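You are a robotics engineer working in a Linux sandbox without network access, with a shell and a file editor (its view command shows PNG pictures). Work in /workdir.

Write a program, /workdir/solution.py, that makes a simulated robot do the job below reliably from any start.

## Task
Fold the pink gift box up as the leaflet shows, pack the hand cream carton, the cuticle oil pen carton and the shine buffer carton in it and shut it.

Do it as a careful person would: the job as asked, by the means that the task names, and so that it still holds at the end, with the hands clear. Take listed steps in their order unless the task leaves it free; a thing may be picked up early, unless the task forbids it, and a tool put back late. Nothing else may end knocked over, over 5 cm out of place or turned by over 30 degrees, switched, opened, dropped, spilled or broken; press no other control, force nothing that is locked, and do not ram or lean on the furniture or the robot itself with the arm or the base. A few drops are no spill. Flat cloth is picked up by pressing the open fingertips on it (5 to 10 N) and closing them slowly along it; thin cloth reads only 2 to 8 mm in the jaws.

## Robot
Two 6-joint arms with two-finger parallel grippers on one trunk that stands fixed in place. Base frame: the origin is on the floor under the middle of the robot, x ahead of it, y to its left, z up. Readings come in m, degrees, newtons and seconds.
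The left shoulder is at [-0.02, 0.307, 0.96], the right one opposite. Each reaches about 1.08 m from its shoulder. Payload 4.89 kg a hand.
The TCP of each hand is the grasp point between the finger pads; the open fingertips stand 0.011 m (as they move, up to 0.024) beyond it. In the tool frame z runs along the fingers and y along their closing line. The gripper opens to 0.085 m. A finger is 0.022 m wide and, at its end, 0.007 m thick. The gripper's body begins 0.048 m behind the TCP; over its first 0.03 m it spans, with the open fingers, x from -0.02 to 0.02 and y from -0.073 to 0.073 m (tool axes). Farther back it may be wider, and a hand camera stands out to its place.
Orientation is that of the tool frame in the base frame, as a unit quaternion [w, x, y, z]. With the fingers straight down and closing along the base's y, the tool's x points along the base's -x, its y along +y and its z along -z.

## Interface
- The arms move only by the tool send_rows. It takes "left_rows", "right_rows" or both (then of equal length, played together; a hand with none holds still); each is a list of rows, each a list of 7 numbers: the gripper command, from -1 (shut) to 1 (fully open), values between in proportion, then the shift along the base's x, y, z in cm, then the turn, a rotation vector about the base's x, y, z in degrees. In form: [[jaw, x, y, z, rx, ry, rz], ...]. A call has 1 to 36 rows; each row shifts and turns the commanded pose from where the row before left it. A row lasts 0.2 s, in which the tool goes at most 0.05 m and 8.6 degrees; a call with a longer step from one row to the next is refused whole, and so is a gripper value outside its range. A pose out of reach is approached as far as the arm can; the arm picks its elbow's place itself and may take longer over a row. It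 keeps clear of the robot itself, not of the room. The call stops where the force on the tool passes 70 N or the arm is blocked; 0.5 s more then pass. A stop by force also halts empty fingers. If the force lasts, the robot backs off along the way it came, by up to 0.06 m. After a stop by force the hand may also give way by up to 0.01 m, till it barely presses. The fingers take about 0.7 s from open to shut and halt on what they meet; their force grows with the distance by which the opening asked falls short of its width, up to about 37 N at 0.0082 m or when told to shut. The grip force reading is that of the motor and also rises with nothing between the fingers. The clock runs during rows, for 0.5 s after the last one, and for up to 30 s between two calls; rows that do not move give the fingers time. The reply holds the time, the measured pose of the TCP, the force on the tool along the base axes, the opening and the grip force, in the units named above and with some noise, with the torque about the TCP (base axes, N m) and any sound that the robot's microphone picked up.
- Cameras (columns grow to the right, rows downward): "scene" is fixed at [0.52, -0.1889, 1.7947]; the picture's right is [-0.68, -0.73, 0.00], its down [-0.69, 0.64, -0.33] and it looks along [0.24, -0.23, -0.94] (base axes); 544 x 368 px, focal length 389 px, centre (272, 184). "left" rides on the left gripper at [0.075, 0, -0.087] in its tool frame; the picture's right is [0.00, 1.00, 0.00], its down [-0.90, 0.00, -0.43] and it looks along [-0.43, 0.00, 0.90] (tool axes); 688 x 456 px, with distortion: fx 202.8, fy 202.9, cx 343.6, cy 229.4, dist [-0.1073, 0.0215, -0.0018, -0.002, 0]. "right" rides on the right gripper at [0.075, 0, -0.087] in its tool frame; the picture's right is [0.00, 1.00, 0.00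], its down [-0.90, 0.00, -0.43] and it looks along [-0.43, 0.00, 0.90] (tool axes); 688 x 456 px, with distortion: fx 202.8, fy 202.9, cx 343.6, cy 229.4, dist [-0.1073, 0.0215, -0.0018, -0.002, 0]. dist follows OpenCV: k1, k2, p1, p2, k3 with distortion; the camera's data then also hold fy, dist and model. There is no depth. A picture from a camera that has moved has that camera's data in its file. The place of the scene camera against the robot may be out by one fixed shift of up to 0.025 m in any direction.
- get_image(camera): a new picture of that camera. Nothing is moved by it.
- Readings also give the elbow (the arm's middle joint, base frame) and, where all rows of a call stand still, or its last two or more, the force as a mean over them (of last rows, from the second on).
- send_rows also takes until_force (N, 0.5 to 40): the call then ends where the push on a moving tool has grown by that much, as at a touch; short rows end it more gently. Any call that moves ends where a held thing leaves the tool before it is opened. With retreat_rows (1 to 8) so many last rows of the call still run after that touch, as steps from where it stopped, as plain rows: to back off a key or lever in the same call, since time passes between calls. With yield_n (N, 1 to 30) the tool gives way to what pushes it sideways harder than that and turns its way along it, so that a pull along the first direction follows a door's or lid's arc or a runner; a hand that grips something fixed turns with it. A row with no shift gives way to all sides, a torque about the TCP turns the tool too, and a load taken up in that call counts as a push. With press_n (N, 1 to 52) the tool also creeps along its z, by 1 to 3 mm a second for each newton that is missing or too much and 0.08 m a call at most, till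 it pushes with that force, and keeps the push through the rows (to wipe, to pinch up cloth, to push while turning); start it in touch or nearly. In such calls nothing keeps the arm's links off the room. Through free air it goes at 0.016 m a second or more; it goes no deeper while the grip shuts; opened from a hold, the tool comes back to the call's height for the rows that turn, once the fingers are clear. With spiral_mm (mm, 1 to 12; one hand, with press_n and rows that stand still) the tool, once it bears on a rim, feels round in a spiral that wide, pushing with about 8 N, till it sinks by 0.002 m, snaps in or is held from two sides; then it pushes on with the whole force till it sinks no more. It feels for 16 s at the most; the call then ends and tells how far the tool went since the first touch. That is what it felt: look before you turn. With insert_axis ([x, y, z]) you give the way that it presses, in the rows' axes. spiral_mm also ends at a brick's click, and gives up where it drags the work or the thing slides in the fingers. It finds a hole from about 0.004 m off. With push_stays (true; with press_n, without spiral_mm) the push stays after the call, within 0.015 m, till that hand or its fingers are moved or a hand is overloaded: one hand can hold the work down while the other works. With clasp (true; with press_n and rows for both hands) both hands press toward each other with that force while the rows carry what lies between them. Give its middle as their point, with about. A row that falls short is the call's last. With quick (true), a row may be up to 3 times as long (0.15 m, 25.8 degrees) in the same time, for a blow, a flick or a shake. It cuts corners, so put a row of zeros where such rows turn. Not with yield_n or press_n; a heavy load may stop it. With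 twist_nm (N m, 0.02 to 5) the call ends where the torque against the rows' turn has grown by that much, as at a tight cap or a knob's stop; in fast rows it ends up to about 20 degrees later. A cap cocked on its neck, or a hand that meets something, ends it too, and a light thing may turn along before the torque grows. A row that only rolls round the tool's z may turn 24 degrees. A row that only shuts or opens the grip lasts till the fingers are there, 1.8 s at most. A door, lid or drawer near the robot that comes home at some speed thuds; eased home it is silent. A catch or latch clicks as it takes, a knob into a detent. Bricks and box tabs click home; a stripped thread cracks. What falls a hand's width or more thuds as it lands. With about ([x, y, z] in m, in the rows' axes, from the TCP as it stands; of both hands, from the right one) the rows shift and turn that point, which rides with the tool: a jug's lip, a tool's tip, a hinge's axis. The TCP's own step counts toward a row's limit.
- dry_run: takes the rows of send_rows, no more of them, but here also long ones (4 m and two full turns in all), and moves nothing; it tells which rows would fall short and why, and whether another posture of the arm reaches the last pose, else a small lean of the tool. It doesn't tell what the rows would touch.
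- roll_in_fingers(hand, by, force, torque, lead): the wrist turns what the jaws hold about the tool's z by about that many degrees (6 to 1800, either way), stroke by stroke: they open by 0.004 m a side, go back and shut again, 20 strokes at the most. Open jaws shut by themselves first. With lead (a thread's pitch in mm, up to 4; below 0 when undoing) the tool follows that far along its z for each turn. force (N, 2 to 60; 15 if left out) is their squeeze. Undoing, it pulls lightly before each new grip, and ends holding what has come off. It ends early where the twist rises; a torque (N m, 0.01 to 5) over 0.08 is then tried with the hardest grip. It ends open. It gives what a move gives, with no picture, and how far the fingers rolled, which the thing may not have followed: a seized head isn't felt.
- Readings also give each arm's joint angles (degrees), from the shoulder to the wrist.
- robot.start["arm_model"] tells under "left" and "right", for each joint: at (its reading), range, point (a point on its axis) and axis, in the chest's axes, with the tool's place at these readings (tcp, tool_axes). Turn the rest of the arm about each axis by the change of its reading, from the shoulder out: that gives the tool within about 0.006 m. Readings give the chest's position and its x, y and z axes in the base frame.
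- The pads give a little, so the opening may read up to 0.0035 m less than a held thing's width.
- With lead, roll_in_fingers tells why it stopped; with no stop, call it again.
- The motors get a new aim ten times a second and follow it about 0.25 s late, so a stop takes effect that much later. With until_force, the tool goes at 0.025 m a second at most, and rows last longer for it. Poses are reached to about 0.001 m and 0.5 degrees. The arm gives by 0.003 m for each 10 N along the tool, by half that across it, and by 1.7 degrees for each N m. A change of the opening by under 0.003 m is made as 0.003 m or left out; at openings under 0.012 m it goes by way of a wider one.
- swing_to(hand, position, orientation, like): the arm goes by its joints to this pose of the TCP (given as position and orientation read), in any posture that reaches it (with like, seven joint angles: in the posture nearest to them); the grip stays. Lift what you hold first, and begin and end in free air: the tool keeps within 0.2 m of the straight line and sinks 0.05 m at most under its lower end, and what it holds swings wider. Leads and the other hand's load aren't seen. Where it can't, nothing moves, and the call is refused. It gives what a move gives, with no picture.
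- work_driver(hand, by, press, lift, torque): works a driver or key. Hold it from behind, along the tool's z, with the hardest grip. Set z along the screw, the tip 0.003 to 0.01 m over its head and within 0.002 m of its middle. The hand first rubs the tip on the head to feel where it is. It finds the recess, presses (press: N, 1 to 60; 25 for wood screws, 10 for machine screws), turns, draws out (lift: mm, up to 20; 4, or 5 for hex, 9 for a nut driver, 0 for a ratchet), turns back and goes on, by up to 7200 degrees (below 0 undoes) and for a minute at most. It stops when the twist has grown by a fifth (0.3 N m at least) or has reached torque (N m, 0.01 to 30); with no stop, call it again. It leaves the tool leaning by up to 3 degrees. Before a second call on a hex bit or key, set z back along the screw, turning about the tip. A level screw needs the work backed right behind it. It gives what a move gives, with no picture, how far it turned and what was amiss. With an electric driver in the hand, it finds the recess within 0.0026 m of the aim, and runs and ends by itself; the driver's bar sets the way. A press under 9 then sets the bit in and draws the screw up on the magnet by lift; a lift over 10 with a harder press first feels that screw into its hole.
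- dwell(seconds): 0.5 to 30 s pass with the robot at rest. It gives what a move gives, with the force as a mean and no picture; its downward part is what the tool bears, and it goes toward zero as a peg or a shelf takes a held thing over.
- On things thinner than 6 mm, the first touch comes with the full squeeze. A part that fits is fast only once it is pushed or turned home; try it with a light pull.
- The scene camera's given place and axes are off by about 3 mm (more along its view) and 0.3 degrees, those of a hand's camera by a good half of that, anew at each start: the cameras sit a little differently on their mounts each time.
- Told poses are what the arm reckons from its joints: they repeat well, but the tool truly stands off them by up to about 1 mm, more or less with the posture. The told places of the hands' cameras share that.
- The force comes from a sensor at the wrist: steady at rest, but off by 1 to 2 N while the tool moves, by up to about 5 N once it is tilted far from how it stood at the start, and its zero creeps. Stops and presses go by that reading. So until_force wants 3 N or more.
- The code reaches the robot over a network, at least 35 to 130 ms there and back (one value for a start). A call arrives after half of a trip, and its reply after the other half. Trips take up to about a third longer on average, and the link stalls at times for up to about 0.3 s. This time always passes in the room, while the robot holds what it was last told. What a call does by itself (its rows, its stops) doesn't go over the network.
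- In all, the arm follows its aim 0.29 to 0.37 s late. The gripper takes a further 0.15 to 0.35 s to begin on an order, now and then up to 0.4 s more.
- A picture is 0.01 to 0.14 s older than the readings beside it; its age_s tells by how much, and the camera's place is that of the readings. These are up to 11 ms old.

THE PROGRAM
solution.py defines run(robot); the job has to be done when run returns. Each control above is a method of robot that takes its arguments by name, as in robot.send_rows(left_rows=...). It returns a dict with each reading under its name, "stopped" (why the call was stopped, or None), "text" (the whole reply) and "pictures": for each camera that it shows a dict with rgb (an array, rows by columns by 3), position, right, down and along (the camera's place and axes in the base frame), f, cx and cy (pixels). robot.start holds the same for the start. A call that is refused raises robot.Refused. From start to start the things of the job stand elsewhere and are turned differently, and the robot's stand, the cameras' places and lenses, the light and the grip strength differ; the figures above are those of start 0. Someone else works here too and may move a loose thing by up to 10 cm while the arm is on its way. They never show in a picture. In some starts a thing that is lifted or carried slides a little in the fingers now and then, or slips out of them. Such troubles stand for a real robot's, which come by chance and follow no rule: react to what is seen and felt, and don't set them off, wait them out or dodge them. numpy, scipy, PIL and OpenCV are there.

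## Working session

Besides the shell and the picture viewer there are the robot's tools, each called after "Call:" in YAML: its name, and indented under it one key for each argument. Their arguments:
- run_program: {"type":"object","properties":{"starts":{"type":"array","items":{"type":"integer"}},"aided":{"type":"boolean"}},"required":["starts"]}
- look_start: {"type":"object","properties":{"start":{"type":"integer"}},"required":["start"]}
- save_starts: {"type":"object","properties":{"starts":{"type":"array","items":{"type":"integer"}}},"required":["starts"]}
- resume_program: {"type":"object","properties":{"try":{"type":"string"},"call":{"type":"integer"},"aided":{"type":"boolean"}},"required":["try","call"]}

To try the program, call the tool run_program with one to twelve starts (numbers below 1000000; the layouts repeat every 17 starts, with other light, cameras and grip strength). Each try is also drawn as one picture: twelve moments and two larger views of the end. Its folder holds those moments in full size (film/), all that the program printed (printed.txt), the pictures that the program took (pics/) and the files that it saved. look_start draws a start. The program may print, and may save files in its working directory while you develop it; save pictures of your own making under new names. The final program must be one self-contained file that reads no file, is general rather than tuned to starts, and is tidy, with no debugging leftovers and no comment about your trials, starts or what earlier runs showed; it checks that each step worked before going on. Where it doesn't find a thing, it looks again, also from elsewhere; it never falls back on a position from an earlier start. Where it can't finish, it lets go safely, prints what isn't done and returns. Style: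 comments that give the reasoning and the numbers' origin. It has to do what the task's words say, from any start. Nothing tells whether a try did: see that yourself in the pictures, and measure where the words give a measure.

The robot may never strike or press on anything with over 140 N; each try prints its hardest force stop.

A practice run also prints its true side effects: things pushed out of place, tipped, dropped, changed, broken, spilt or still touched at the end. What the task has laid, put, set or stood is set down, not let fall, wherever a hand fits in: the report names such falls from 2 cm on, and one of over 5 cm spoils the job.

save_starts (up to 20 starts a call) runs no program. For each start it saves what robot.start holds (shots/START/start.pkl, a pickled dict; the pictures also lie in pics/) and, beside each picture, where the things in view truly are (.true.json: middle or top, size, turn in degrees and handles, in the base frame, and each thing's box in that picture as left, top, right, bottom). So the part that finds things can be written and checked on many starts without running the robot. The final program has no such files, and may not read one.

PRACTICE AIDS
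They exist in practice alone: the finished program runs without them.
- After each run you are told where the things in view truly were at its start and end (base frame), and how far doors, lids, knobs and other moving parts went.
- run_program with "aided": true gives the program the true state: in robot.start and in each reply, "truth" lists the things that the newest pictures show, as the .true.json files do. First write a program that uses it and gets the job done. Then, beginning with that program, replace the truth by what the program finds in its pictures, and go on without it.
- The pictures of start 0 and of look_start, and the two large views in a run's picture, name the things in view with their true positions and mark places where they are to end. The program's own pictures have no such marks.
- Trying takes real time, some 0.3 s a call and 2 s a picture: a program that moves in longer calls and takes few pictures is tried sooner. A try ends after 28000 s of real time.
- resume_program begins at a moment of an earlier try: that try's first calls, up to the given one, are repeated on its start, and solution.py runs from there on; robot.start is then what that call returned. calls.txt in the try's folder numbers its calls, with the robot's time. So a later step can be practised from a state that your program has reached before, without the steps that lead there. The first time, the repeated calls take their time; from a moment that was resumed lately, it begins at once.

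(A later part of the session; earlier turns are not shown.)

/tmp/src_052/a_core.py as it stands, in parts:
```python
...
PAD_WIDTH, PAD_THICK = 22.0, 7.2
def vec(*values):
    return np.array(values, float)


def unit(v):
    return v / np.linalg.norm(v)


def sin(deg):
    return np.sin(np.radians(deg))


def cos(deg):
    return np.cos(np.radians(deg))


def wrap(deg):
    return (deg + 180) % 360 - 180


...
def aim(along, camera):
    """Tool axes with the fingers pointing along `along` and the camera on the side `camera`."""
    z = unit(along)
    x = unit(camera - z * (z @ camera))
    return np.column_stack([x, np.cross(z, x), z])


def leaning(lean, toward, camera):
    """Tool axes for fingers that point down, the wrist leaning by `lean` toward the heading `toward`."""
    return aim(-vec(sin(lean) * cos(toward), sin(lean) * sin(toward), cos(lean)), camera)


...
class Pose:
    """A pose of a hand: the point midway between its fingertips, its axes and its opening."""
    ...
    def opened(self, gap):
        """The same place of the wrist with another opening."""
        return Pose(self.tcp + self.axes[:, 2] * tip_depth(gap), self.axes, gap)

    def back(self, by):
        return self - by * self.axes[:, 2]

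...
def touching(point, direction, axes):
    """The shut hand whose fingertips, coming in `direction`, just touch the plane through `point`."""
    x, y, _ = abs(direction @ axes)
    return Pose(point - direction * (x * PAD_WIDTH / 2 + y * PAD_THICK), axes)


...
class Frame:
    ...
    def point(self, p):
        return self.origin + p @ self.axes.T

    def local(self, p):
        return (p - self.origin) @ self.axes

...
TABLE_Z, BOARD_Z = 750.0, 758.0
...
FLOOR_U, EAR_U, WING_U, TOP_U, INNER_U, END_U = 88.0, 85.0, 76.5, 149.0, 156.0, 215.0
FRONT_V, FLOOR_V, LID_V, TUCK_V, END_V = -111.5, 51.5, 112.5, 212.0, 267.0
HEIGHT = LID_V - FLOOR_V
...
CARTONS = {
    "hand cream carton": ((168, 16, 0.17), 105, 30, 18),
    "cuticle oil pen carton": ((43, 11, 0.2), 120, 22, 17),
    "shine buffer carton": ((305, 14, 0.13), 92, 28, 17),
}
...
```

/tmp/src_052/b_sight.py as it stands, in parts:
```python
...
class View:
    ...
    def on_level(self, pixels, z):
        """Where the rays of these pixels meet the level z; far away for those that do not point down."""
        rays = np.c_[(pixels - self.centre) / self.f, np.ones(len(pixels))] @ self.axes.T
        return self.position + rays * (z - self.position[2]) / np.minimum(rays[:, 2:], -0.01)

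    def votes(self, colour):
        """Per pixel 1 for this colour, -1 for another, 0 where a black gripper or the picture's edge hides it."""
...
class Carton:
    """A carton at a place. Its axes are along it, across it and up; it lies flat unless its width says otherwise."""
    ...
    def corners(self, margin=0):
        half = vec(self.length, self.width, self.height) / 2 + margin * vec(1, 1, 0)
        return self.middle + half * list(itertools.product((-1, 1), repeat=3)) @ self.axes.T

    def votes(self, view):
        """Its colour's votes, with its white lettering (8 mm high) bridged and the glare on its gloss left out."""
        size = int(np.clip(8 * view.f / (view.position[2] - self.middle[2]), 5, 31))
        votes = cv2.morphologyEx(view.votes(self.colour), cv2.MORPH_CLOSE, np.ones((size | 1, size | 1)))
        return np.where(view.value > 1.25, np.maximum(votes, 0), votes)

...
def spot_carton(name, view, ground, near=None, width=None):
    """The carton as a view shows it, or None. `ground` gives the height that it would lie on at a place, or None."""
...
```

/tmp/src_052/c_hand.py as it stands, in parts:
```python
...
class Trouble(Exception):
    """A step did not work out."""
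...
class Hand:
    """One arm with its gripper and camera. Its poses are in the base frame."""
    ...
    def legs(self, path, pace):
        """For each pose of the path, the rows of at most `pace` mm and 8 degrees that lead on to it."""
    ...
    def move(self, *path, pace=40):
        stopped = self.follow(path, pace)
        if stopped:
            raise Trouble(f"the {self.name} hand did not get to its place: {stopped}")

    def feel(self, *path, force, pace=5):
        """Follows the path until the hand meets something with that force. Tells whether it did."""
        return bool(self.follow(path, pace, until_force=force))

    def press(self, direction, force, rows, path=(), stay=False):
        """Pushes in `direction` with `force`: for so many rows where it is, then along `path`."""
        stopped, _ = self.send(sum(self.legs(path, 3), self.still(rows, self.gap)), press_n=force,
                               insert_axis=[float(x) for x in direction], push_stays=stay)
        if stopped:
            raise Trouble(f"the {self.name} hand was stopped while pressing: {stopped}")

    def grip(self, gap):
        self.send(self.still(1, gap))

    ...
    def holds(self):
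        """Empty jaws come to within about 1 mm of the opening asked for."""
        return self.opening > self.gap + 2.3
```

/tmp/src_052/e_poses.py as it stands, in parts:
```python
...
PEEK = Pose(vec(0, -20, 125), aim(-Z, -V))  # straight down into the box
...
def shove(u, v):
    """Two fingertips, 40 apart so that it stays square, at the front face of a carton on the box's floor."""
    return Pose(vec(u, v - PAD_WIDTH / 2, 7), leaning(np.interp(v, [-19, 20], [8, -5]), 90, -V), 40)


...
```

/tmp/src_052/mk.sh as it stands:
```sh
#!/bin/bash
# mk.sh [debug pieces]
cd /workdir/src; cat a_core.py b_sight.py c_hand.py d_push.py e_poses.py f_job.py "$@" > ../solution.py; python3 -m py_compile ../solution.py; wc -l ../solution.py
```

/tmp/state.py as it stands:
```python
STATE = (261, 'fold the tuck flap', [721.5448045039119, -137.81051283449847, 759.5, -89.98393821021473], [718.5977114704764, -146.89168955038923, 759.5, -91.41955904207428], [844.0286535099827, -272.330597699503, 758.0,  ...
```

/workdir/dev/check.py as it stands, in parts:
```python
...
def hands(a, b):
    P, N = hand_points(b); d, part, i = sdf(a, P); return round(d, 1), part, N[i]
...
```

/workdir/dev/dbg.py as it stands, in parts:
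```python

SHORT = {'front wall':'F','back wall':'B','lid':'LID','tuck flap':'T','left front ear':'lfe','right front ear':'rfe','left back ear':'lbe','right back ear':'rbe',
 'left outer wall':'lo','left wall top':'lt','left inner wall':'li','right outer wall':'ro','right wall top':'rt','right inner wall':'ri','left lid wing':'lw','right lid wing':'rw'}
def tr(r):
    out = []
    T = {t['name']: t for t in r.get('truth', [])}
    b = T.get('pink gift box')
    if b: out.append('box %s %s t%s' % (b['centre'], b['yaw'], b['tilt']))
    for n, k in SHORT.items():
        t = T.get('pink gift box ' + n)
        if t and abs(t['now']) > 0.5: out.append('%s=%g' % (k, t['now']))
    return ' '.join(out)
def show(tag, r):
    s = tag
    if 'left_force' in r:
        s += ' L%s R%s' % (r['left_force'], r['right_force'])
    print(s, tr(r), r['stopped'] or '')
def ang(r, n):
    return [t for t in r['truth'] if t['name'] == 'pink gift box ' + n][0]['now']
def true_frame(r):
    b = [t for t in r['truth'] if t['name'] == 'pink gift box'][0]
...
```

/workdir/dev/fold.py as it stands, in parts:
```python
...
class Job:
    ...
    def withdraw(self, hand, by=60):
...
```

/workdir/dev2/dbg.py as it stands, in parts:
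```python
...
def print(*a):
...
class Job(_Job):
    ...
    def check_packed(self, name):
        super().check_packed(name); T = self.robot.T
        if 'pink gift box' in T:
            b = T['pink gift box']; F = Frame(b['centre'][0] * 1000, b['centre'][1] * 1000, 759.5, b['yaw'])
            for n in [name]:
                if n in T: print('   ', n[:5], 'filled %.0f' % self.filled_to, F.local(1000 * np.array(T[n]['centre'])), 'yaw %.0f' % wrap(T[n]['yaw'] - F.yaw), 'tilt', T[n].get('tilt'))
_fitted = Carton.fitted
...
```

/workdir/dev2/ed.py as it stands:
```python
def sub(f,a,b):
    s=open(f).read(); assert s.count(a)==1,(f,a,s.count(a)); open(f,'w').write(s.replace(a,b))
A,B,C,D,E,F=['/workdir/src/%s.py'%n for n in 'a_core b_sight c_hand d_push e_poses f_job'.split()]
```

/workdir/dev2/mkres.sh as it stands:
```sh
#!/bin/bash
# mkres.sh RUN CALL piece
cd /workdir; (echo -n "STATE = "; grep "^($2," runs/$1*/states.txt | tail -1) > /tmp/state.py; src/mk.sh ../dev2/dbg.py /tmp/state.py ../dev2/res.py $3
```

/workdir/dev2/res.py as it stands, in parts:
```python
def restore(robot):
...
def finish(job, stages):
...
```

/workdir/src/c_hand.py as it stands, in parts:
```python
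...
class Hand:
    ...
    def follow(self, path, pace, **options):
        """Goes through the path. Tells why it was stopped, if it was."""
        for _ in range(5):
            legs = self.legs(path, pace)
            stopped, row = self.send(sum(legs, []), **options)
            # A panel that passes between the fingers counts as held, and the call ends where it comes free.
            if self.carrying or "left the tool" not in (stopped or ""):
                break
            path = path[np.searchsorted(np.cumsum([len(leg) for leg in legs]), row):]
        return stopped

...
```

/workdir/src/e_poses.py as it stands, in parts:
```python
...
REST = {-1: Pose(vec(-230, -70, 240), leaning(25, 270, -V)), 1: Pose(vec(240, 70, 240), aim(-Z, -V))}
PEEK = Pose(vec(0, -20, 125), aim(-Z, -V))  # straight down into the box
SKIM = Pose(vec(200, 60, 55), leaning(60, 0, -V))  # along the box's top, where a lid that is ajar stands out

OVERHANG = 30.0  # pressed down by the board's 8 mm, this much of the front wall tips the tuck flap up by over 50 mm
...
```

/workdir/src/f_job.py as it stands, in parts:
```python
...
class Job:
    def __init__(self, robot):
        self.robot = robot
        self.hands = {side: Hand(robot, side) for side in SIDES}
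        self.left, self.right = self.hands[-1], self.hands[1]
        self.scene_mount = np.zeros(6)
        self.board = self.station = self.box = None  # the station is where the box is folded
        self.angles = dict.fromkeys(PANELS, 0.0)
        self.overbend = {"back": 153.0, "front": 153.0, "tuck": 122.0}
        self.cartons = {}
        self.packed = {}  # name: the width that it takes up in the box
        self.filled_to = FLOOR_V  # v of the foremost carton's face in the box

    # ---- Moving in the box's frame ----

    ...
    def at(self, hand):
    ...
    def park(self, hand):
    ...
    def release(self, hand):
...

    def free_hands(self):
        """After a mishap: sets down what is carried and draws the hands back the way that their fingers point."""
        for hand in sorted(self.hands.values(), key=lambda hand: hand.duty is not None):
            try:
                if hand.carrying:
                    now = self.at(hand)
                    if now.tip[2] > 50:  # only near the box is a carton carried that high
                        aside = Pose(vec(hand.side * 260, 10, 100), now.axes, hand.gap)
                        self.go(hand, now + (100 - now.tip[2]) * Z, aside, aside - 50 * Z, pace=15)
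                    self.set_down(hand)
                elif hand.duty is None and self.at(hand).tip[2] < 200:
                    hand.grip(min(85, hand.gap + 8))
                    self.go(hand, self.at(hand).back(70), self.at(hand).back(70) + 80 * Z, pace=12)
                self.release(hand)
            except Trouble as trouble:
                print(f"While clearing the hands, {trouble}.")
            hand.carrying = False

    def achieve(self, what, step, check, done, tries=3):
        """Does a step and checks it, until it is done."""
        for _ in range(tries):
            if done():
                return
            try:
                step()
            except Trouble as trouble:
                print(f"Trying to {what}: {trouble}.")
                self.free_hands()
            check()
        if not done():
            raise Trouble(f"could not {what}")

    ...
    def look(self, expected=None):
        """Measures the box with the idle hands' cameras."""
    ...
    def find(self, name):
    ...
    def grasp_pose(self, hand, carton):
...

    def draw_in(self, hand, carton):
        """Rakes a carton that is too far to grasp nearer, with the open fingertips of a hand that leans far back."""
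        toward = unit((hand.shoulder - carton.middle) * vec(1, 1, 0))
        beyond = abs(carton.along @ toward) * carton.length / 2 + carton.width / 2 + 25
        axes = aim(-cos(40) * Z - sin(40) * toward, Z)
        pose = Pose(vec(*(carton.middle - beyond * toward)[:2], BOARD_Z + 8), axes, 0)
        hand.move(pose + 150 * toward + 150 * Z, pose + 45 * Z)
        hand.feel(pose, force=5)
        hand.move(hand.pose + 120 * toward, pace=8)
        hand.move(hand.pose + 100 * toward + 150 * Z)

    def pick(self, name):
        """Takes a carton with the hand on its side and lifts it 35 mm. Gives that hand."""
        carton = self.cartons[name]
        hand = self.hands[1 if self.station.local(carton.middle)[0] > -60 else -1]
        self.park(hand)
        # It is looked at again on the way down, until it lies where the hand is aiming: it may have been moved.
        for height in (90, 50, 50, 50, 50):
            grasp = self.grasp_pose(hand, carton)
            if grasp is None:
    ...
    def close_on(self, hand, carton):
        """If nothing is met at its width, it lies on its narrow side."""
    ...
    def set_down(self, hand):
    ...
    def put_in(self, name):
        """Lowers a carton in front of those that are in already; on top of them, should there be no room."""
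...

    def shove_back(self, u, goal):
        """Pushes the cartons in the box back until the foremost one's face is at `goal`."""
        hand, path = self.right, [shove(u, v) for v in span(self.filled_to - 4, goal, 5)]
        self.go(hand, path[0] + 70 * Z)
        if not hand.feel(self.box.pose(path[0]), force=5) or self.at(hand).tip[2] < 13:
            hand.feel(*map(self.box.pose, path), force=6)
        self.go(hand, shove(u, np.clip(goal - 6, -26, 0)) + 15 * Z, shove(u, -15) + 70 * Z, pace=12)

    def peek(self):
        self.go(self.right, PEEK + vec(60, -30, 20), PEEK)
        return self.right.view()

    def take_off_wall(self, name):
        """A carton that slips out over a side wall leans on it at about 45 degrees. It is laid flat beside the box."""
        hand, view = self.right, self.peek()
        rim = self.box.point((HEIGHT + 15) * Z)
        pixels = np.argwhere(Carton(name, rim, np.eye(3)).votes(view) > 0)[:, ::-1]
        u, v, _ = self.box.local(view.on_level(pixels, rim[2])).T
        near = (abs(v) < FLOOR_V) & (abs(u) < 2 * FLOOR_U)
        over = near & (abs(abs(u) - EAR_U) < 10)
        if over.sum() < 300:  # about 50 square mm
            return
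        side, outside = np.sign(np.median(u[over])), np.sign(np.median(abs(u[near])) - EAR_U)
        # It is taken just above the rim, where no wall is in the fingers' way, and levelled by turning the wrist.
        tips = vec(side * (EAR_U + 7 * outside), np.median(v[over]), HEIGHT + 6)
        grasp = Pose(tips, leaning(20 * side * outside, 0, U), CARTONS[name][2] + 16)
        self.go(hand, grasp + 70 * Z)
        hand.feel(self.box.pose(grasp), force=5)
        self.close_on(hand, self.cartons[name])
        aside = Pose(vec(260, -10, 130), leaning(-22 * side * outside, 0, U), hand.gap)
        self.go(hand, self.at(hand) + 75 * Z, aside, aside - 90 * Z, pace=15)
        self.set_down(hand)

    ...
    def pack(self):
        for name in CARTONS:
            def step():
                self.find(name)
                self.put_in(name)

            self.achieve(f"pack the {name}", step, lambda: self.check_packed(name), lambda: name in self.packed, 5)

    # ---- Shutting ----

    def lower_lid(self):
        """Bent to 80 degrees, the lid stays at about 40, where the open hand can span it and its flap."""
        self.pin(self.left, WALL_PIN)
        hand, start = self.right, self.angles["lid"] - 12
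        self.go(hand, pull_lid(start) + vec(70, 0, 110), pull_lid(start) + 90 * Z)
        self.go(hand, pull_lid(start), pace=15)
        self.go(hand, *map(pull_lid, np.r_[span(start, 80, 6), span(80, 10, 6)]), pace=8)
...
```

View /tmp/a.png

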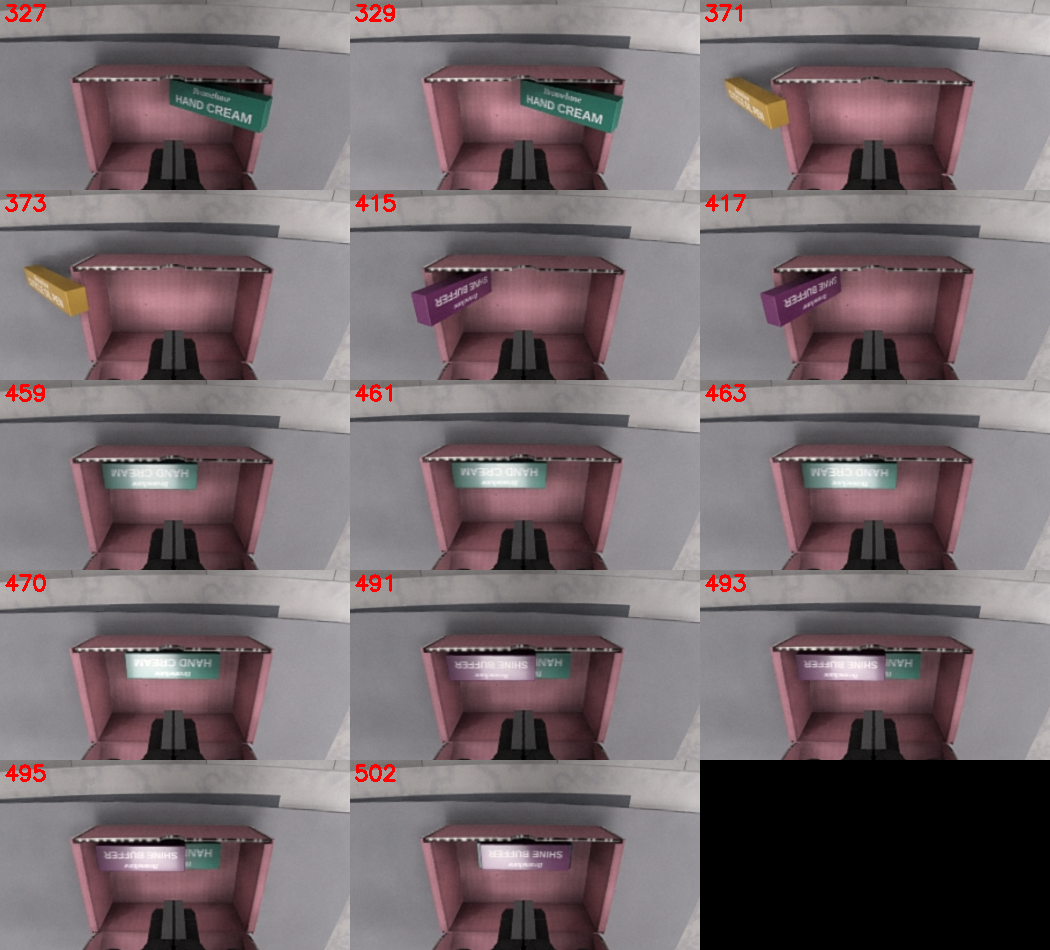

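```bash
cd /workdir && python3 - <<'E'
import sys; sys.path.insert(0,'dev2')
from ed import *
s=open(F).read()
a=s.index('    def peek(self):'); b=s.index('    # ---- Shutting ----')
s=s[:a]+'''    def drag(self, carton, back):
        """Drags a carton in the box to the middle and `back`: the pads cling to its top more than the card does."""
        u, v, _ = self.box.local(carton.middle)
        hand, top = self.right, shove(np.clip(u, -30, 30), np.clip(v, -28, 20) + PAD_WIDTH / 2).opened(20) + 5 * Z
        self.go(hand, top + 70 * Z)
        if hand.feel(self.box.pose(top), force=3):
            hand.press(-Z, 4, 3, [hand.pose + self.box.axes @ vec(-u, back, 0)])
        self.go(hand, self.at(hand) + 70 * Z, pace=12)

    def spot_on_wall(self, name, view):
        """A carton that slips out over a side wall leans on it at about 45 degrees. Gives its grasp, or None."""
        rim = self.box.point((HEIGHT + 15) * Z)
        pixels = np.argwhere(Carton(name, rim, np.eye(3)).votes(view) > 0)[:, ::-1]
        u, v, _ = self.box.local(view.on_level(pixels, rim[2])).T
        near = (abs(v) < FLOOR_V) & (abs(u) < 2 * FLOOR_U)
        over = near & (abs(abs(u) - EAR_U) < 10)
        if over.sum() < 600:  # a carton covers some 2000 pixels of that strip
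            return None
        side, outside = np.sign(np.median(u[over])), np.sign(np.median(abs(u[near])) - EAR_U)
        # Just above the rim, no wall is in the fingers' way.
        tips = vec(side * (EAR_U + 7 * outside), np.median(v[over]), HEIGHT + 6)
        return Pose(tips, leaning(22 * side * outside, 0, U), CARTONS[name][2] + 16)

    def take_off_wall(self, name):
        """Lays such a carton beside the box, levelled by leaning the wrist as far the other way."""
        hand, grasp = self.right, self.wall_grasp
        self.go(hand, PEEK, grasp + 70 * Z)
        hand.feel(self.box.pose(grasp), force=5)
        self.close_on(hand, self.cartons[name])
        aside = Pose(vec(260, -10, 130), leaning(22 * np.sign(grasp.axes[0, 2]), 0, U), hand.gap)
        self.go(hand, self.at(hand) + 75 * Z, aside, aside - 90 * Z, pace=15)
        self.set_down(hand)
        self.park(hand)

    def spot_inside(self, name):
        """The carton in the box, or None. Glare and the front wall can hide it, so it is sought from two places."""
        for pose in (PEEK, PEEK + vec(0, 40, 20)):
            self.go(self.right, PEEK_WAY, pose)
            view = self.right.view()
            self.wall_grasp = self.spot_on_wall(name, view)
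            if self.wall_grasp:
                break
            carton = spot_carton(name, view, self.box_floor, width=self.packed.get(name))
            if carton:
                return carton
        return None

    def check_packed(self, name):
        """Looks into the box. Leaves room at its ends for the lid's wings, and in front for the cartons to come."""
        filled_before = self.filled_to
        for moves in range(4):
            carton = self.spot_inside(name)
            if carton is None:
                self.packed.pop(name, None)
                break
            self.packed[name] = carton.width
            u, v, _ = self.box.local(carton.corners()).T
            self.filled_to = v.min() if moves else min(v.min(), filled_before)
            goal = FLOOR_V - 2.5 - sum(self.packed.values())
            slack = goal - self.filled_to if len(self.packed) < len(CARTONS) else 0
            under_wing = abs(u).max() > WING_U - 7  # bent to 97 degrees, a wing's edge comes that far in
            if moves == 3 or slack < 4 and not under_wing:
                break
            # Beyond 22 mm from the middle there is no room for the fingers between a carton and the front wall.
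            if under_wing or self.filled_to < -22:
                self.drag(carton, np.clip(slack, 0, 25))
            else:
                self.shove_back(np.clip(u.mean(), -10, 10), goal)
        self.go(self.right, PEEK_WAY)
        self.look()

    def pack(self):
        for name in CARTONS:
            def step():
                if self.wall_grasp:
                    self.take_off_wall(name)
                self.find(name)
                self.put_in(name)

            self.achieve(f"pack the {name}", step, lambda: self.check_packed(name), lambda: name in self.packed, 7)

'''+s[b:]
open(F,'w').write(s)
sub(F,'''        self.filled_to = FLOOR_V  # v of the foremost carton's face in the box
''','''        self.filled_to = FLOOR_V  # v of the foremost carton's face in the box
        self.wall_grasp = None  # for a carton that has come to lean on a side wall
''')
sub(E,'''PEEK = Pose(vec(0, -20, 125), aim(-Z, -V))  # straight down into the box
''','''PEEK = Pose(vec(0, -20, 125), aim(-Z, -V))  # straight down into the box
PEEK_WAY = PEEK + vec(60, -30, 20)  # the way there leads round the open lid's wing
''')
sub(F,"        self.go(hand, PEEK, grasp + 70 * Z)","        self.go(hand, PEEK_WAY, grasp + 70 * Z)")
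sub(F,"        hand.move(hand.pose + 120 * toward, pace=8)\n","        hand.feel(hand.pose + 120 * toward, force=10)\n")
E
cat > dev2/x_drop.py <<'E'
def where(job, name):
    job.robot.get_image(camera='right'); T = job.robot.T
    if name in T: print('  ', name[:5], job.box.local(1000 * np.array(T[name]['centre'])), 'yaw %.0f' % wrap(T[name]['yaw'] - job.box.yaw), 'tilt', T[name].get('tilt'))
DROPS = [62, 20, 98, 14, 135, 41]
_go = Job.go
def go(self, hand, *path, pace=40):
    if hand.carrying and pace == 20 and len(path) == 2 and DROPS:
        u = DROPS.pop(0); a = self.at(hand); t = (abs(a.tip[0]) - u) / abs(a.tip[0] - path[0].tip[0])
        _go(self, hand, a + t * (path[0].tip - a.tip), pace=20); g = hand.gap; hand.grip(g + 12); hand.grip(g)
        raise Trouble('TEST DROP at %d' % u)
    _go(self, hand, *path, pace=pace)
Job.go = go
for _n in ('drag', 'shove_back', 'take_off_wall', 'draw_in'):
    def _w(self, *a, _f=getattr(Job, _n), _n=_n): print(_n); return _f(self, *a)
    setattr(Job, _n, _w)
Hand.holds = _holds
def run(robot):
    job = restore(robot); n = list(CARTONS)[2]
    job.find(n); h = job.pick(n); d = vec(cos(-12), sin(-12), 0); p = h.shoulder + 945 * d
    h.move(Pose(vec(*p[:2], BOARD_Z + 45), aim(-cos(18) * Z + sin(18) * d, -d), h.gap), pace=25); job.set_down(h)
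    q = Pose(vec(*(p - 75 * d)[:2], BOARD_Z + 7), aim(-cos(25) * Z + sin(25) * d, -d), 0)
    h.move(q + 60 * Z, q); h.move(q + 80 * d, pace=6); h.move(h.pose - 50 * d + 80 * Z); where(job, n); job.park(h)
    finish(job, ['pack', 'shut'])
E
awk 'length>120' src/*.py; dev2/mkres.sh 052_start122 261 ../dev2/x_drop.py
```

```text
1671 ../solution.py
```

Call:
resume_program:
  try: "052_start122"
  call: 261
  aided: true

```text
start 122: the program ran to its end; ended at 1148 s after 262 calls; force stops 0; side effects: gift oil was dropped, not set down; cuticle oil pen carton was let fall 7 cm into its place; picture: runs/055_start122/film.png
truly, at the start (base frame, m): pink gift box middle [0.762, -0.229, 0.759], turned -106.0 degrees; hand cream carton middle [0.828, 0.108, 0.767], turned 171.0 degrees; pink gift box inside top [0.766, -0.23, 0.761], turned -106.0 degrees; cuticle oil pen carton middle [0.751, -0.678, 0.765], turned -97.0 degrees; shine buffer carton middle [0.69, -0.533, 0.766], turned 168.0 degrees; pink gift box left front ear middle [0.715, -0.103, 0.759], turned to -0.0 degrees (shut 90.0, open 0.0); pink gift box right front ear middle [0.654, -0.31, 0.759], turned to -0.0 degrees (shut 90.0, open 0.0); pink gift box front wall middle [0.684, -0.206, 0.759], turned to 0.0 degrees (shut 90.0, open 0.0); pink gift box left inner wall middle [0.815, -0.051, 0.759], turned to -0.0 degrees (shut 90.0, open 0.0); pink gift box right inner wall middle [0.71, -0.407, 0.759], turned to -0.0 degrees (shut 90.0, open 0.0); pink gift box left wall top middle [0.805, -0.083, 0.759], turned to -0.0 degrees (shut 90.0, open 0.0); pink gift box left outer wall middle [0.796, -0.115, 0.759], turned to 0.0 degrees (shut 90.0, open 0.0); pink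 gift box right wall top middle [0.719, -0.376, 0.759], turned to -0.0 degrees (shut 90.0, open 0.0); pink gift box right outer wall middle [0.728, -0.343, 0.759], turned to 0.0 degrees (shut 90.0, open 0.0)
truly, at the end (base frame, m): pink gift box middle [0.721, -0.139, 0.759], turned -90.0 degrees; hand cream carton middle [0.756, -0.139, 0.77], turned -90.0 degrees; pink gift box inside top [0.725, -0.139, 0.761], turned -90.0 degrees; cuticle oil pen carton middle [0.73, -0.14, 0.769], turned 90.0 degrees; shine buffer carton middle [1.042, -0.629, 0.766], turned 168.0 degrees; pink gift box right lid wing middle [0.777, -0.213, 0.875], turned to 97.1 degrees (shut 90.0, open 0.0); pink gift box left lid wing middle [0.778, -0.063, 0.875], turned to 92.3 degrees (shut 90.0, open 0.0); pink gift box left wall top middle [0.722, -0.054, 0.821], turned to 85.1 degrees (shut 90.0, open 0.0); pink gift box tuck flap middle [0.809, -0.139, 0.932], turned to 54.2 degrees (shut 90.0, open 0.0); pink gift box right wall top middle [0.721, -0.224, 0.821], turned to 80.6 degrees (shut 90.0, open 0.0); pink gift box left front ear middle [0.693, -0.053, 0.789], turned to 89.4 degrees (shut 90.0, open 0.0); pink gift box left outer wall middle [0.722, -0.05, 0.79], turned to 89.6 degrees (shut 90.0, open 0.0); pink gift box left inner wall middle [0.722, -0.057, 0.791], turned to 94.2 degrees (shut 90.0, open 0.0); pink gift box right outer wall middle [0.721, -0.227, 0.79], turned to 89.6 degrees (shut 90.0, open 0.0); pink gift box left back ear middle [0.751, -0.054, 0.789], turned to 89.4 degrees (shut 90.0, open 0.0); pink gift box right inner wall middle [0.721, -0.22, 0.792], turned to 98.7 degrees (shut 90.0, open 0.0)
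truly, parts that move: pink gift box left front ear turns from 90 (shut) to 0 (open) degrees: -0 at the start, -0 to 89.4 on the way, 89.4 at the end; pink gift box right front ear turns from 90 (shut) to 0 (open) degrees: -0 at the start, -0 to 89.5 on the way, 89.5 at the end; pink gift box front wall turns from 90 (shut) to 0 (open) degrees: 0 at the start, 0 to 90.1 on the way, 90.1 at the end; pink gift box left inner wall turns from 90 (shut) to 0 (open) degrees: -0 at the start, -0 to 94.2 on the way, 94.2 at the end; pink gift box right inner wall turns from 90 (shut) to 0 (open) degrees: -0 at the start, -0 to 98.7 on the way, 98.7 at the end; pink gift box left wall top turns from 90 (shut) to 0 (open) degrees: -0 at the start, -0 to 85.1 on the way, 85.1 at the end; pink gift box left outer wall turns from 90 (shut) to 0 (open) degrees: 0 at the start, 0 to 89.6 on the way, 89.6 at the end; pink gift box right wall top turns from 90 (shut) to 0 (open) degrees: -0 at the start, -0 to 80.6 on the way, 80.6 at the end
c [1.8 0.  0. ] 0.68
Trying to pack the cuticle oil pen carton: TEST DROP at 98.
  stop 2 (right hand): the held thing left the tool; the  #379
While clearing the hands, the right hand did not get to its place: stopped in row 2 (right hand): the held thing left the tool; the commanded pose is now the measured one.
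pack the cuticle oil pen carton #385 t877 (722,-137,-90.3) err(1,2,-0.3)
    cutic filled 20 [110.  -30.   49.5] yaw -180 tilt 50
take_off_wall
found cutic [266.  -5.] 0.96 err [-1.  9.]
 inhand cutic [ 0.3 -0.2  0. ] 0.73
  heard thud #408
Trying to pack the cuticle oil pen carton: TEST DROP at 14.
drag
  stop 15 (right hand): the force on the tool changed by  #418
shove_back
. #432 t970 (722,-137,-90.1) err(1,2,-0.1)
    cutic filled -1 [1.  9.  9.5] yaw -180 tilt 0
found shine [463. 330.] 0.92 err [-5. 11.]
draw_in
Trying to pack the shine buffer carton: a place was out of the right hand's reach.
pack the shine buffer carton #445 t994 (721,-138,-90.1) err(0,1,-0.1)
    shine filled -1 [490.  321.    6.5] yaw -102 tilt 0
found shine [463. 330.] 0.92 err [-5. 11.]
draw_in
Trying to pack the shine buffer carton: a place was out of the right hand's reach.
. #458 t1019 (722,-137,-90.2) err(1,2,-0.2)
    shine filled -1 [490.  321.    6.5] yaw -102 tilt 0
found shine [463. 329.] 0.92 err [-6. 11.]
draw_in
Trying to pack the shine buffer carton: a place was out of the right hand's reach.
. #471 t1046 (722,-138,-90.1) err(1,1,-0.1)
    shine filled -1 [490.  321.    6.5] yaw -102 tilt 0
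found shine [463. 330.] 0.92 err [-5. 11.]
draw_in
Trying to pack the shine buffer carton: a place was out of the right hand's reach.
. #484 t1073 (722,-137,-90.1) err(1,2,-0.1)
    shine filled -1 [490.  321.    6.5] yaw -102 tilt 0
found shine [463. 330.] 0.92 err [-5. 11.]
draw_in
Trying to pack the shine buffer carton: a place was out of the right hand's reach.
. #497 t1098 (722,-137,-90.1) err(1,2,-0.1)
    shine filled -1 [490.  321.    6.5] yaw -102 tilt 0
found shine [463. 329.] 0.92 err [-6. 11.]
draw_in
Trying to pack the shine buffer carton: a place was out of the right hand's reach.
. #510 t1122 (722,-138,-90.1) err(1,1,-0.1)
    shine filled -1 [490.  321.    6.5] yaw -102 tilt 0
found shine [463. 330.] 0.92 err [-5. 11.]
draw_in
Trying to pack the shine buffer carton: a place was out of the right hand's reach.
. #523 t1147 (722,-138,-90.2) err(1,1,-0.2)
    shine filled -1 [490.  321.    6.5] yaw -102 tilt 0
Stopped could not pack the shine buffer carton
```

```bash
cd /workdir && head -32 runs/055_start122/log.txt | cut -c1-130; python3 - <<'E'
import sys; sys.path.insert(0,'dev2')
from ed import *
s=open(F).read()
a=s.index('    def free_hands(self):'); b=s.index('    def achieve(')
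s=s[:a]+'''    def withdraw(self, hand):
        """Sets down what the hand carries and draws it back the way that its fingers point."""
        now = self.at(hand)
        if hand.carrying:
            if now.tip[2] > 50:  # only near the box is a carton carried that high
                aside = Pose(vec(hand.side * 260, 10, max(100, now.tip[2])), now.axes, hand.gap)
                self.go(hand, now + (aside.tip[2] - now.tip[2]) * Z, aside, pace=15)
            self.set_down(hand)
        elif hand.duty is None and now.tip[2] < 200:
            hand.grip(min(85, hand.gap + 8))
            self.go(hand, self.at(hand).back(70), self.at(hand).back(70) + 80 * Z, pace=12)
        self.release(hand)

    def free_hands(self):
        """Clears both hands after a mishap; the one that keeps the box still lets go last."""
        for hand in sorted(self.hands.values(), key=lambda hand: hand.duty is not None):
            for _ in range(2):
                try:
                    self.withdraw(hand)
                    break
                except Trouble as trouble:
                    print(f"While clearing the hands, {trouble}.")

'''+s[b:]
a=s.index('    def draw_in(self'); b=s.index('    def pick(')
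s=s[:a]+'''    def draw_in(self, hand, carton):
        """Rakes a carton that is too far to grasp nearer. Leaning the wrist back by 50 degrees adds 200 mm of reach."""
        toward = unit((hand.shoulder - carton.middle) * vec(1, 1, 0))
        beyond = ((carton.middle - carton.corners()) @ toward).max() + 28
        pose = Pose(vec(*(carton.middle - beyond * toward)[:2], BOARD_Z + 11), aim(-cos(50) * Z - sin(50) * toward, Z))
        hand.move(pose + 200 * toward + 150 * Z, pose + 45 * Z)
        hand.feel(pose, force=5)
        hand.feel(hand.pose + 120 * toward, force=10)
        hand.move(hand.pose + 40 * Z, hand.pose + 100 * toward + 150 * Z)

'''+s[b:]
open(F,'w').write(s)
sub(C,'''            # A panel that passes between the fingers counts as held, and the call ends where it comes free.
            if self.carrying or "left the tool" not in (stopped or ""):
                break
''','''            if "left the tool" not in (stopped or ""):
                break
            if self.carrying:
                self.carrying = self.holds()
                break
            # A panel that passes between the fingers counts as held too, and the call ends where it comes free.
''')
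E
cat > /tmp/x3.py <<'E'
Hand.holds = _holds
def run(robot):
    job = restore(robot); job.filled_to = -1
    finish(job, ['pack', 'shut'])
E
awk 'length>120' src/*.py; dev2/mkres.sh 055_start122 432 /tmp/x3.py; tail -2 runs/055_start122/calls.txt; head -2 runs/055_start122/calls.txt; grep -n "970\.\|969\." runs/055_start122/calls.txt
```

```text
found shine [387. -18.] 0.99 err [1. 0.]
   shine [491.3 320.3   6.5] yaw -102 tilt 0
found hand  [-430.   19.] 0.90 err [-2.  0.]
 inhand hand  [-0.4 -0.   0. ] 0.94
Trying to pack the hand cream carton: TEST DROP at 62.
pack the hand cream carton #308 t730 (722,-137,-90.2) err(1,2,-0.2) F 90/90 B 89/91 LID -28/-30 T 56/54 lfe 90/89 rfe 88/90 lbe 90
    hand  filled 52 [-55.  -18.   46.5] yaw 179 tilt 48
take_off_wall
found hand  [276.  -1.] 0.97 err [-1.  9.]
 inhand hand  [-1.  -1.2  0. ] 0.60
Trying to pack the hand cream carton: TEST DROP at 20.
drag
  stop 14 (right hand): the force on the tool changed by  #341
drag
  stop 14 (right hand): the force on the tool changed by  #347
shove_back
. #361 t843 (721,-137,-90.1) err(0,2,-0.1) lw 113/92
    hand  filled 20 [ 0.  35.  10.5] yaw 0 tilt 0
found cutic [535.  49.] 0.94 err [ 2. -4.]
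 inhand cutic [1.8 0.  0. ] 0.68
Trying to pack the cuticle oil pen carton: TEST DROP at 98.
  stop 2 (right hand): the held thing left the tool; the  #379
While clearing the hands, the right hand did not get to its place: stopped in row 2 (right hand): the held thing left the tool; th
pack the cuticle oil pen carton #385 t877 (722,-137,-90.3) err(1,2,-0.3)
    cutic filled 20 [110.  -30.   49.5] yaw -180 tilt 50
take_off_wall
found cutic [266.  -5.] 0.96 err [-1.  9.]
 inhand cutic [ 0.3 -0.2  0. ] 0.73
  heard thud #408
Trying to pack the cuticle oil pen carton: TEST DROP at 14.
drag
  stop 15 (right hand): the force on the tool changed by  #418
1659 ../solution.py
522 1147.5 s get_image
523 1147.7 s get_image
1 0.1 s get_image
2 1.3 s get_image
430:430 970.8 s send_rows
431:431 970.8 s get_image
```

Call:
resume_program:
  try: "055_start122"
  call: 432

```text
start 122: the program ran to its end; ended at 1149 s after 91 calls; force stops 0; side effects: gift oil was dropped, not set down; cuticle oil pen carton was let fall 7 cm into its place; picture: runs/056_start122/film.png
truly, at the start (base frame, m): pink gift box middle [0.762, -0.229, 0.759], turned -106.0 degrees; hand cream carton middle [0.828, 0.108, 0.767], turned 171.0 degrees; pink gift box inside top [0.766, -0.23, 0.761], turned -106.0 degrees; cuticle oil pen carton middle [0.751, -0.678, 0.765], turned -97.0 degrees; shine buffer carton middle [0.69, -0.533, 0.766], turned 168.0 degrees; pink gift box left front ear middle [0.715, -0.103, 0.759], turned to -0.0 degrees (shut 90.0, open 0.0); pink gift box right front ear middle [0.654, -0.31, 0.759], turned to -0.0 degrees (shut 90.0, open 0.0); pink gift box front wall middle [0.684, -0.206, 0.759], turned to 0.0 degrees (shut 90.0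, open 0.0); pink gift box left inner wall middle [0.815, -0.051, 0.759], turned to -0.0 degrees (shut 90.0, open 0.0); pink gift box right inner wall middle [0.71, -0.407, 0.759], turned to -0.0 degrees (shut 90.0, open 0.0); pink gift box left wall top middle [0.805, -0.083, 0.759], turned to -0.0 degrees (shut 90.0, open 0.0); pink gift box left outer wall middle [0.796, -0.115, 0.759], turned to 0.0 degrees (shut 90.0, open 0.0); pink gift box right wall top middle [0.719, -0.376, 0.759], turned to -0.0 degrees (shut 90.0, open 0.0); pink gift box right outer wall middle [0.728, -0.343, 0.759], turned to 0.0 degrees (shut 90.0, open 0.0)
truly, at the end (base frame, m): pink gift box middle [0.721, -0.139, 0.759], turned -90.0 degrees; hand cream carton middle [0.756, -0.139, 0.77], turned -90.0 degrees; pink gift box inside top [0.725, -0.139, 0.761], turned -90.0 degrees; cuticle oil pen carton middle [0.73, -0.14, 0.769], turned 90.0 degrees; shine buffer carton middle [1.042, -0.629, 0.766], turned 168.0 degrees; pink gift box right lid wing middle [0.777, -0.213, 0.875], turned to 97.1 degrees (shut 90.0, open 0.0); pink gift box left lid wing middle [0.778, -0.063, 0.875], turned to 92.3 degrees (shut 90.0, open 0.0); pink gift box left wall top middle [0.722, -0.054, 0.821], turned to 85.1 degrees (shut 90.0, open 0.0); pink gift box tuck flap middle [0.809, -0.139, 0.932], turned to 54.2 degrees (shut 90.0, open 0.0); pink gift box right wall top middle [0.721, -0.224, 0.821], turned to 80.6 degrees (shut 90.0, open 0.0); pink gift box left front ear middle [0.693, -0.053, 0.789], turned to 89.4 degrees (shut 90.0, open 0.0); pink gift box left outer wall middle [0.722, -0.05, 0.79], turned to 89.6 degrees (shut 90.0, open 0.0); pink gift box left inner wall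 middle [0.722, -0.057, 0.791], turned to 94.2 degrees (shut 90.0, open 0.0); pink gift box right outer wall middle [0.721, -0.227, 0.79], turned to 89.6 degrees (shut 90.0, open 0.0); pink gift box left back ear middle [0.751, -0.054, 0.789], turned to 89.4 degrees (shut 90.0, open 0.0); pink gift box right inner wall middle [0.721, -0.22, 0.792], turned to 98.7 degrees (shut 90.0, open 0.0)
truly, parts that move: pink gift box left front ear turns from 90 (shut) to 0 (open) degrees: -0 at the start, -0 to 89.4 on the way, 89.4 at the end; pink gift box right front ear turns from 90 (shut) to 0 (open) degrees: -0 at the start, -0 to 89.5 on the way, 89.5 at the end; pink gift box front wall turns from 90 (shut) to 0 (open) degrees: 0 at the start, 0 to 90.1 on the way, 90.1 at the end; pink gift box left inner wall turns from 90 (shut) to 0 (open) degrees: -0 at the start, -0 to 94.2 on the way, 94.2 at the end; pink gift box right inner wall turns from 90 (shut) to 0 (open) degrees: -0 at the start, -0 to 98.7 on the way, 98.7 at the end; pink gift box left wall top turns from 90 (shut) to 0 (open) degrees: -0 at the start, -0 to 85.1 on the way, 85.1 at the end; pink gift box left outer wall turns from 90 (shut) to 0 (open) degrees: 0 at the start, 0 to 89.6 on the way, 89.6 at the end; pink gift box right wall top turns from 90 (shut) to 0 (open) degrees: -0 at the start, -0 to 80.6 on the way, 80.6 at the end
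found shine [463. 329.] 0.92
Trying to pack the shine buffer carton: a place was out of the right hand's reach.
pack the shine buffer carton #445 t993 (722,-138,-90.1) F 90 B 89 LID -28 T 56 lfe 90 rfe 88 lbe 90 rbe 94 lo 90 lt 87 li 85 ro 87 rt 77 ri 74 lw 113 rw 78
found shine [463. 330.] 0.92
Trying to pack the shine buffer carton: a place was out of the right hand's reach.
. #458 t1020 (722,-138,-90.1)
found shine [463. 329.] 0.92
Trying to pack the shine buffer carton: a place was out of the right hand's reach.
. #471 t1046 (722,-138,-90.1)
found shine [463. 329.] 0.92
Trying to pack the shine buffer carton: a place was out of the right hand's reach.
. #484 t1071 (722,-138,-90.1)
found shine [463. 329.] 0.93
Trying to pack the shine buffer carton: a place was out of the right hand's reach.
. #497 t1098 (722,-138,-90.2)
found shine [463. 330.] 0.92
Trying to pack the shine buffer carton: a place was out of the right hand's reach.
. #510 t1123 (722,-138,-90.1)
found shine [463. 329.] 0.92
Trying to pack the shine buffer carton: a place was out of the right hand's reach.
. #523 t1148 (722,-138,-90.1)
Stopped could not pack the shine buffer carton
```

```bash
cd /workdir && python3 - <<'E'
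import sys; sys.path.insert(0,'dev2')
from ed import *
s=open(F).read()
a=s.index('    def draw_in(self'); b=s.index('    def pick(')
s=s[:a]+'''    def draw_in(self, hand, carton):
        """Drags a carton that is too far to grasp nearer by its top. With this lean the arm reaches about 1050 mm."""
        toward = unit((hand.shoulder - carton.middle) * vec(1, 1, 0))
        spot = carton.middle + carton.along * (carton.along @ toward) * carton.length / 3
        pose = touching(spot, -Z, aim(-cos(35) * Z - sin(35) * toward, Z)) - PAD_WIDTH / 2 * cos(35) * toward
        hand.move(pose + 200 * toward + 150 * Z, pose + 45 * Z)
        if hand.feel(pose, force=3):
            hand.press(-Z, 3, 3, [hand.pose + 90 * toward])
        hand.move(hand.pose + 40 * Z, hand.pose + 100 * toward + 150 * Z)

'''+s[b:]
open(F,'w').write(s)
E
cat > /tmp/x3.py <<'E'
Hand.holds = _holds
def run(robot):
    job = restore(robot); job.filled_to = -1; n = list(CARTONS)[2]
    job.find(n); job.draw_in(job.right, job.cartons[n]); job.park(job.right); job.find(n)
    if job.grasp_pose(job.right, job.cartons[n]): finish(job, ['pack', 'shut'])
E
awk 'length>120' src/*.py; dev2/mkres.sh 055_start122 432 /tmp/x3.py
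```

```text
1660 ../solution.py
```

Call:
resume_program:
  try: "055_start122"
  call: 432

```text
start 122: the program crashed; ended at 976 s after 2 calls; force stops 0; side effects: gift oil was dropped, not set down; cuticle oil pen carton was let fall 7 cm into its place; picture: runs/057_start122/film.png
truly, at the start (base frame, m): pink gift box middle [0.762, -0.229, 0.759], turned -106.0 degrees; hand cream carton middle [0.828, 0.108, 0.767], turned 171.0 degrees; pink gift box inside top [0.766, -0.23, 0.761], turned -106.0 degrees; cuticle oil pen carton middle [0.751, -0.678, 0.765], turned -97.0 degrees; shine buffer carton middle [0.69, -0.533, 0.766], turned 168.0 degrees; pink gift box left front ear middle [0.715, -0.103, 0.759], turned to -0.0 degrees (shut 90.0, open 0.0); pink gift box right front ear middle [0.654, -0.31, 0.759], turned to -0.0 degrees (shut 90.0, open 0.0); pink gift box front wall middle [0.684, -0.206, 0.759], turned to 0.0 degrees (shut 90.0, open 0.0); pink gift box left inner wall middle [0.815, -0.051, 0.759], turned to -0.0 degrees (shut 90.0, open 0.0); pink gift box right inner wall middle [0.71, -0.407, 0.759], turned to -0.0 degrees (shut 90.0, open 0.0); pink gift box left wall top middle [0.805, -0.083, 0.759], turned to -0.0 degrees (shut 90.0, open 0.0); pink gift box left outer wall middle [0.796, -0.115, 0.759], turned to 0.0 degrees (shut 90.0, open 0.0); pink gift box right wall top middle [0.719, -0.376, 0.759], turned to -0.0 degrees (shut 90.0, open 0.0); pink gift box right outer wall middle [0.728, -0.343, 0.759], turned to 0.0 degrees (shut 90.0, open 0.0)
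truly, at the end (base frame, m): pink gift box middle [0.721, -0.139, 0.759], turned -90.0 degrees; hand cream carton middle [0.756, -0.139, 0.77], turned -90.0 degrees; pink gift box inside top [0.725, -0.139, 0.761], turned -90.0 degrees; cuticle oil pen carton middle [0.73, -0.14, 0.769], turned 90.0 degrees; shine buffer carton middle [1.042, -0.629, 0.766], turned 168.0 degrees; pink gift box left lid wing middle [0.778, -0.063, 0.875], turned to 92.3 degrees (shut 90.0, open 0.0); pink gift box left wall top middle [0.722, -0.054, 0.821], turned to 85.1 degrees (shut 90.0, open 0.0); pink gift box left front ear middle [0.693, -0.053, 0.789], turned to 89.4 degrees (shut 90.0, open 0.0); pink gift box left outer wall middle [0.722, -0.05, 0.79], turned to 89.6 degrees (shut 90.0, open 0.0); pink gift box left inner wall middle [0.722, -0.057, 0.791], turned to 94.2 degrees (shut 90.0, open 0.0); pink gift box tuck flap middle [0.809, -0.139, 0.932], turned to 54.2 degrees (shut 90.0, open 0.0); pink gift box lid middle [0.797, -0.139, 0.864], turned to -28.9 degrees (shut 90.0, open 0.0); pink gift box front wall middle [0.67, -0.138, 0.79], turned to 90.1 degrees (shut 90.0, open 0.0); gift board middle [0.851, -0.274, 0.754], turned -92.0 degrees; pink gift box back wall middle [0.773, -0.139, 0.79], turned to 90.0 degrees (shut 90.0, open 0.0); pink gift box right lid wing middle [0.777, -0.213, 0.875], turned to 97.1 degrees (shut 90.0, open 0.0)
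truly, parts that move: pink gift box left front ear turns from 90 (shut) to 0 (open) degrees: -0 at the start, -0 to 89.4 on the way, 89.4 at the end; pink gift box right front ear turns from 90 (shut) to 0 (open) degrees: -0 at the start, -0 to -0 on the way, -0 at the end; pink gift box front wall turns from 90 (shut) to 0 (open) degrees: 0 at the start, 0 to 90.1 on the way, 90.1 at the end; pink gift box left inner wall turns from 90 (shut) to 0 (open) degrees: -0 at the start, -0 to 94.2 on the way, 94.2 at the end; pink gift box right inner wall turns from 90 (shut) to 0 (open) degrees: -0 at the start, -0 to 98.7 on the way, 98.7 at the end; pink gift box left wall top turns from 90 (shut) to 0 (open) degrees: -0 at the start, -0 to 85.1 on the way, 85.1 at the end; pink gift box left outer wall turns from 90 (shut) to 0 (open) degrees: 0 at the start, 0 to 89.6 on the way, 89.6 at the end; pink gift box right wall top turns from 90 (shut) to 0 (open) degrees: -0 at the start, -0 to 80.6 on the way, 80.6 at the end
found shine [463. 330.] 0.92
Traceback (most recent call last):
  File "solution.py", line 1659, in run
    job.find(n); job.draw_in(job.right, job.cartons[n]); job.park(job.right); job.find(n)
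                 ~~~~~~~~~~~^^^^^^^^^^^^^^^^^^^^^^^^^^^
  File "solution.py", line 1055, in draw_in
    hand.move(pose + 200 * toward + 150 * Z, pose + 45 * Z)
    ~~~~~~~~~^^^^^^^^^^^^^^^^^^^^^^^^^^^^^^^^^^^^^^^^^^^^^^
  File "solution.py", line 528, in move
    stopped = self.follow(path, pace)
  File "solution.py", line 517, in follow
    stopped, row = self.send(sum(legs, []), **options)
                   ~~~~~~~~~^^^^^^^^^^^^^^^^^^^^^^^^^^
  File "solution.py", line 508, in send
    raise Trouble(f"a place was out of the {self.name} hand's reach")
<run_path>.Trouble: a place was out of the right hand's reach
```

```bash
cd /workdir && cat > /tmp/x4.py <<'E'
def run(robot):
    job = restore(robot); n = list(CARTONS)[2]; job.find(n); c = job.cartons[n]; h = job.right
    toward = unit((h.shoulder - c.middle) * vec(1, 1, 0)); spot = c.middle + 30 * toward
    for lean in (25, 35, 45):
        for tag, cam in (('up', Z), ('side', np.cross(Z, toward)), ('down', toward)):
            p = Pose(spot, aim(-cos(lean) * Z - sin(lean) * toward, cam))
            rows = sum(h.legs([p + 200 * toward + 150 * Z], 40), []); k = len(rows)
            rows += [[-1., *map(float, (-200 * toward - 150 * Z) / 10), 0, 0, 0]] + [[-1., *map(float, -2 * toward), 0, 0, 0]] * 6
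            print(lean, tag, k, robot.dry_run(right_rows=rows)['text'][:230].replace('\n', ' '))
E
dev2/mkres.sh 055_start122 432 /tmp/x4.py
```

```text
1664 ../solution.py
```

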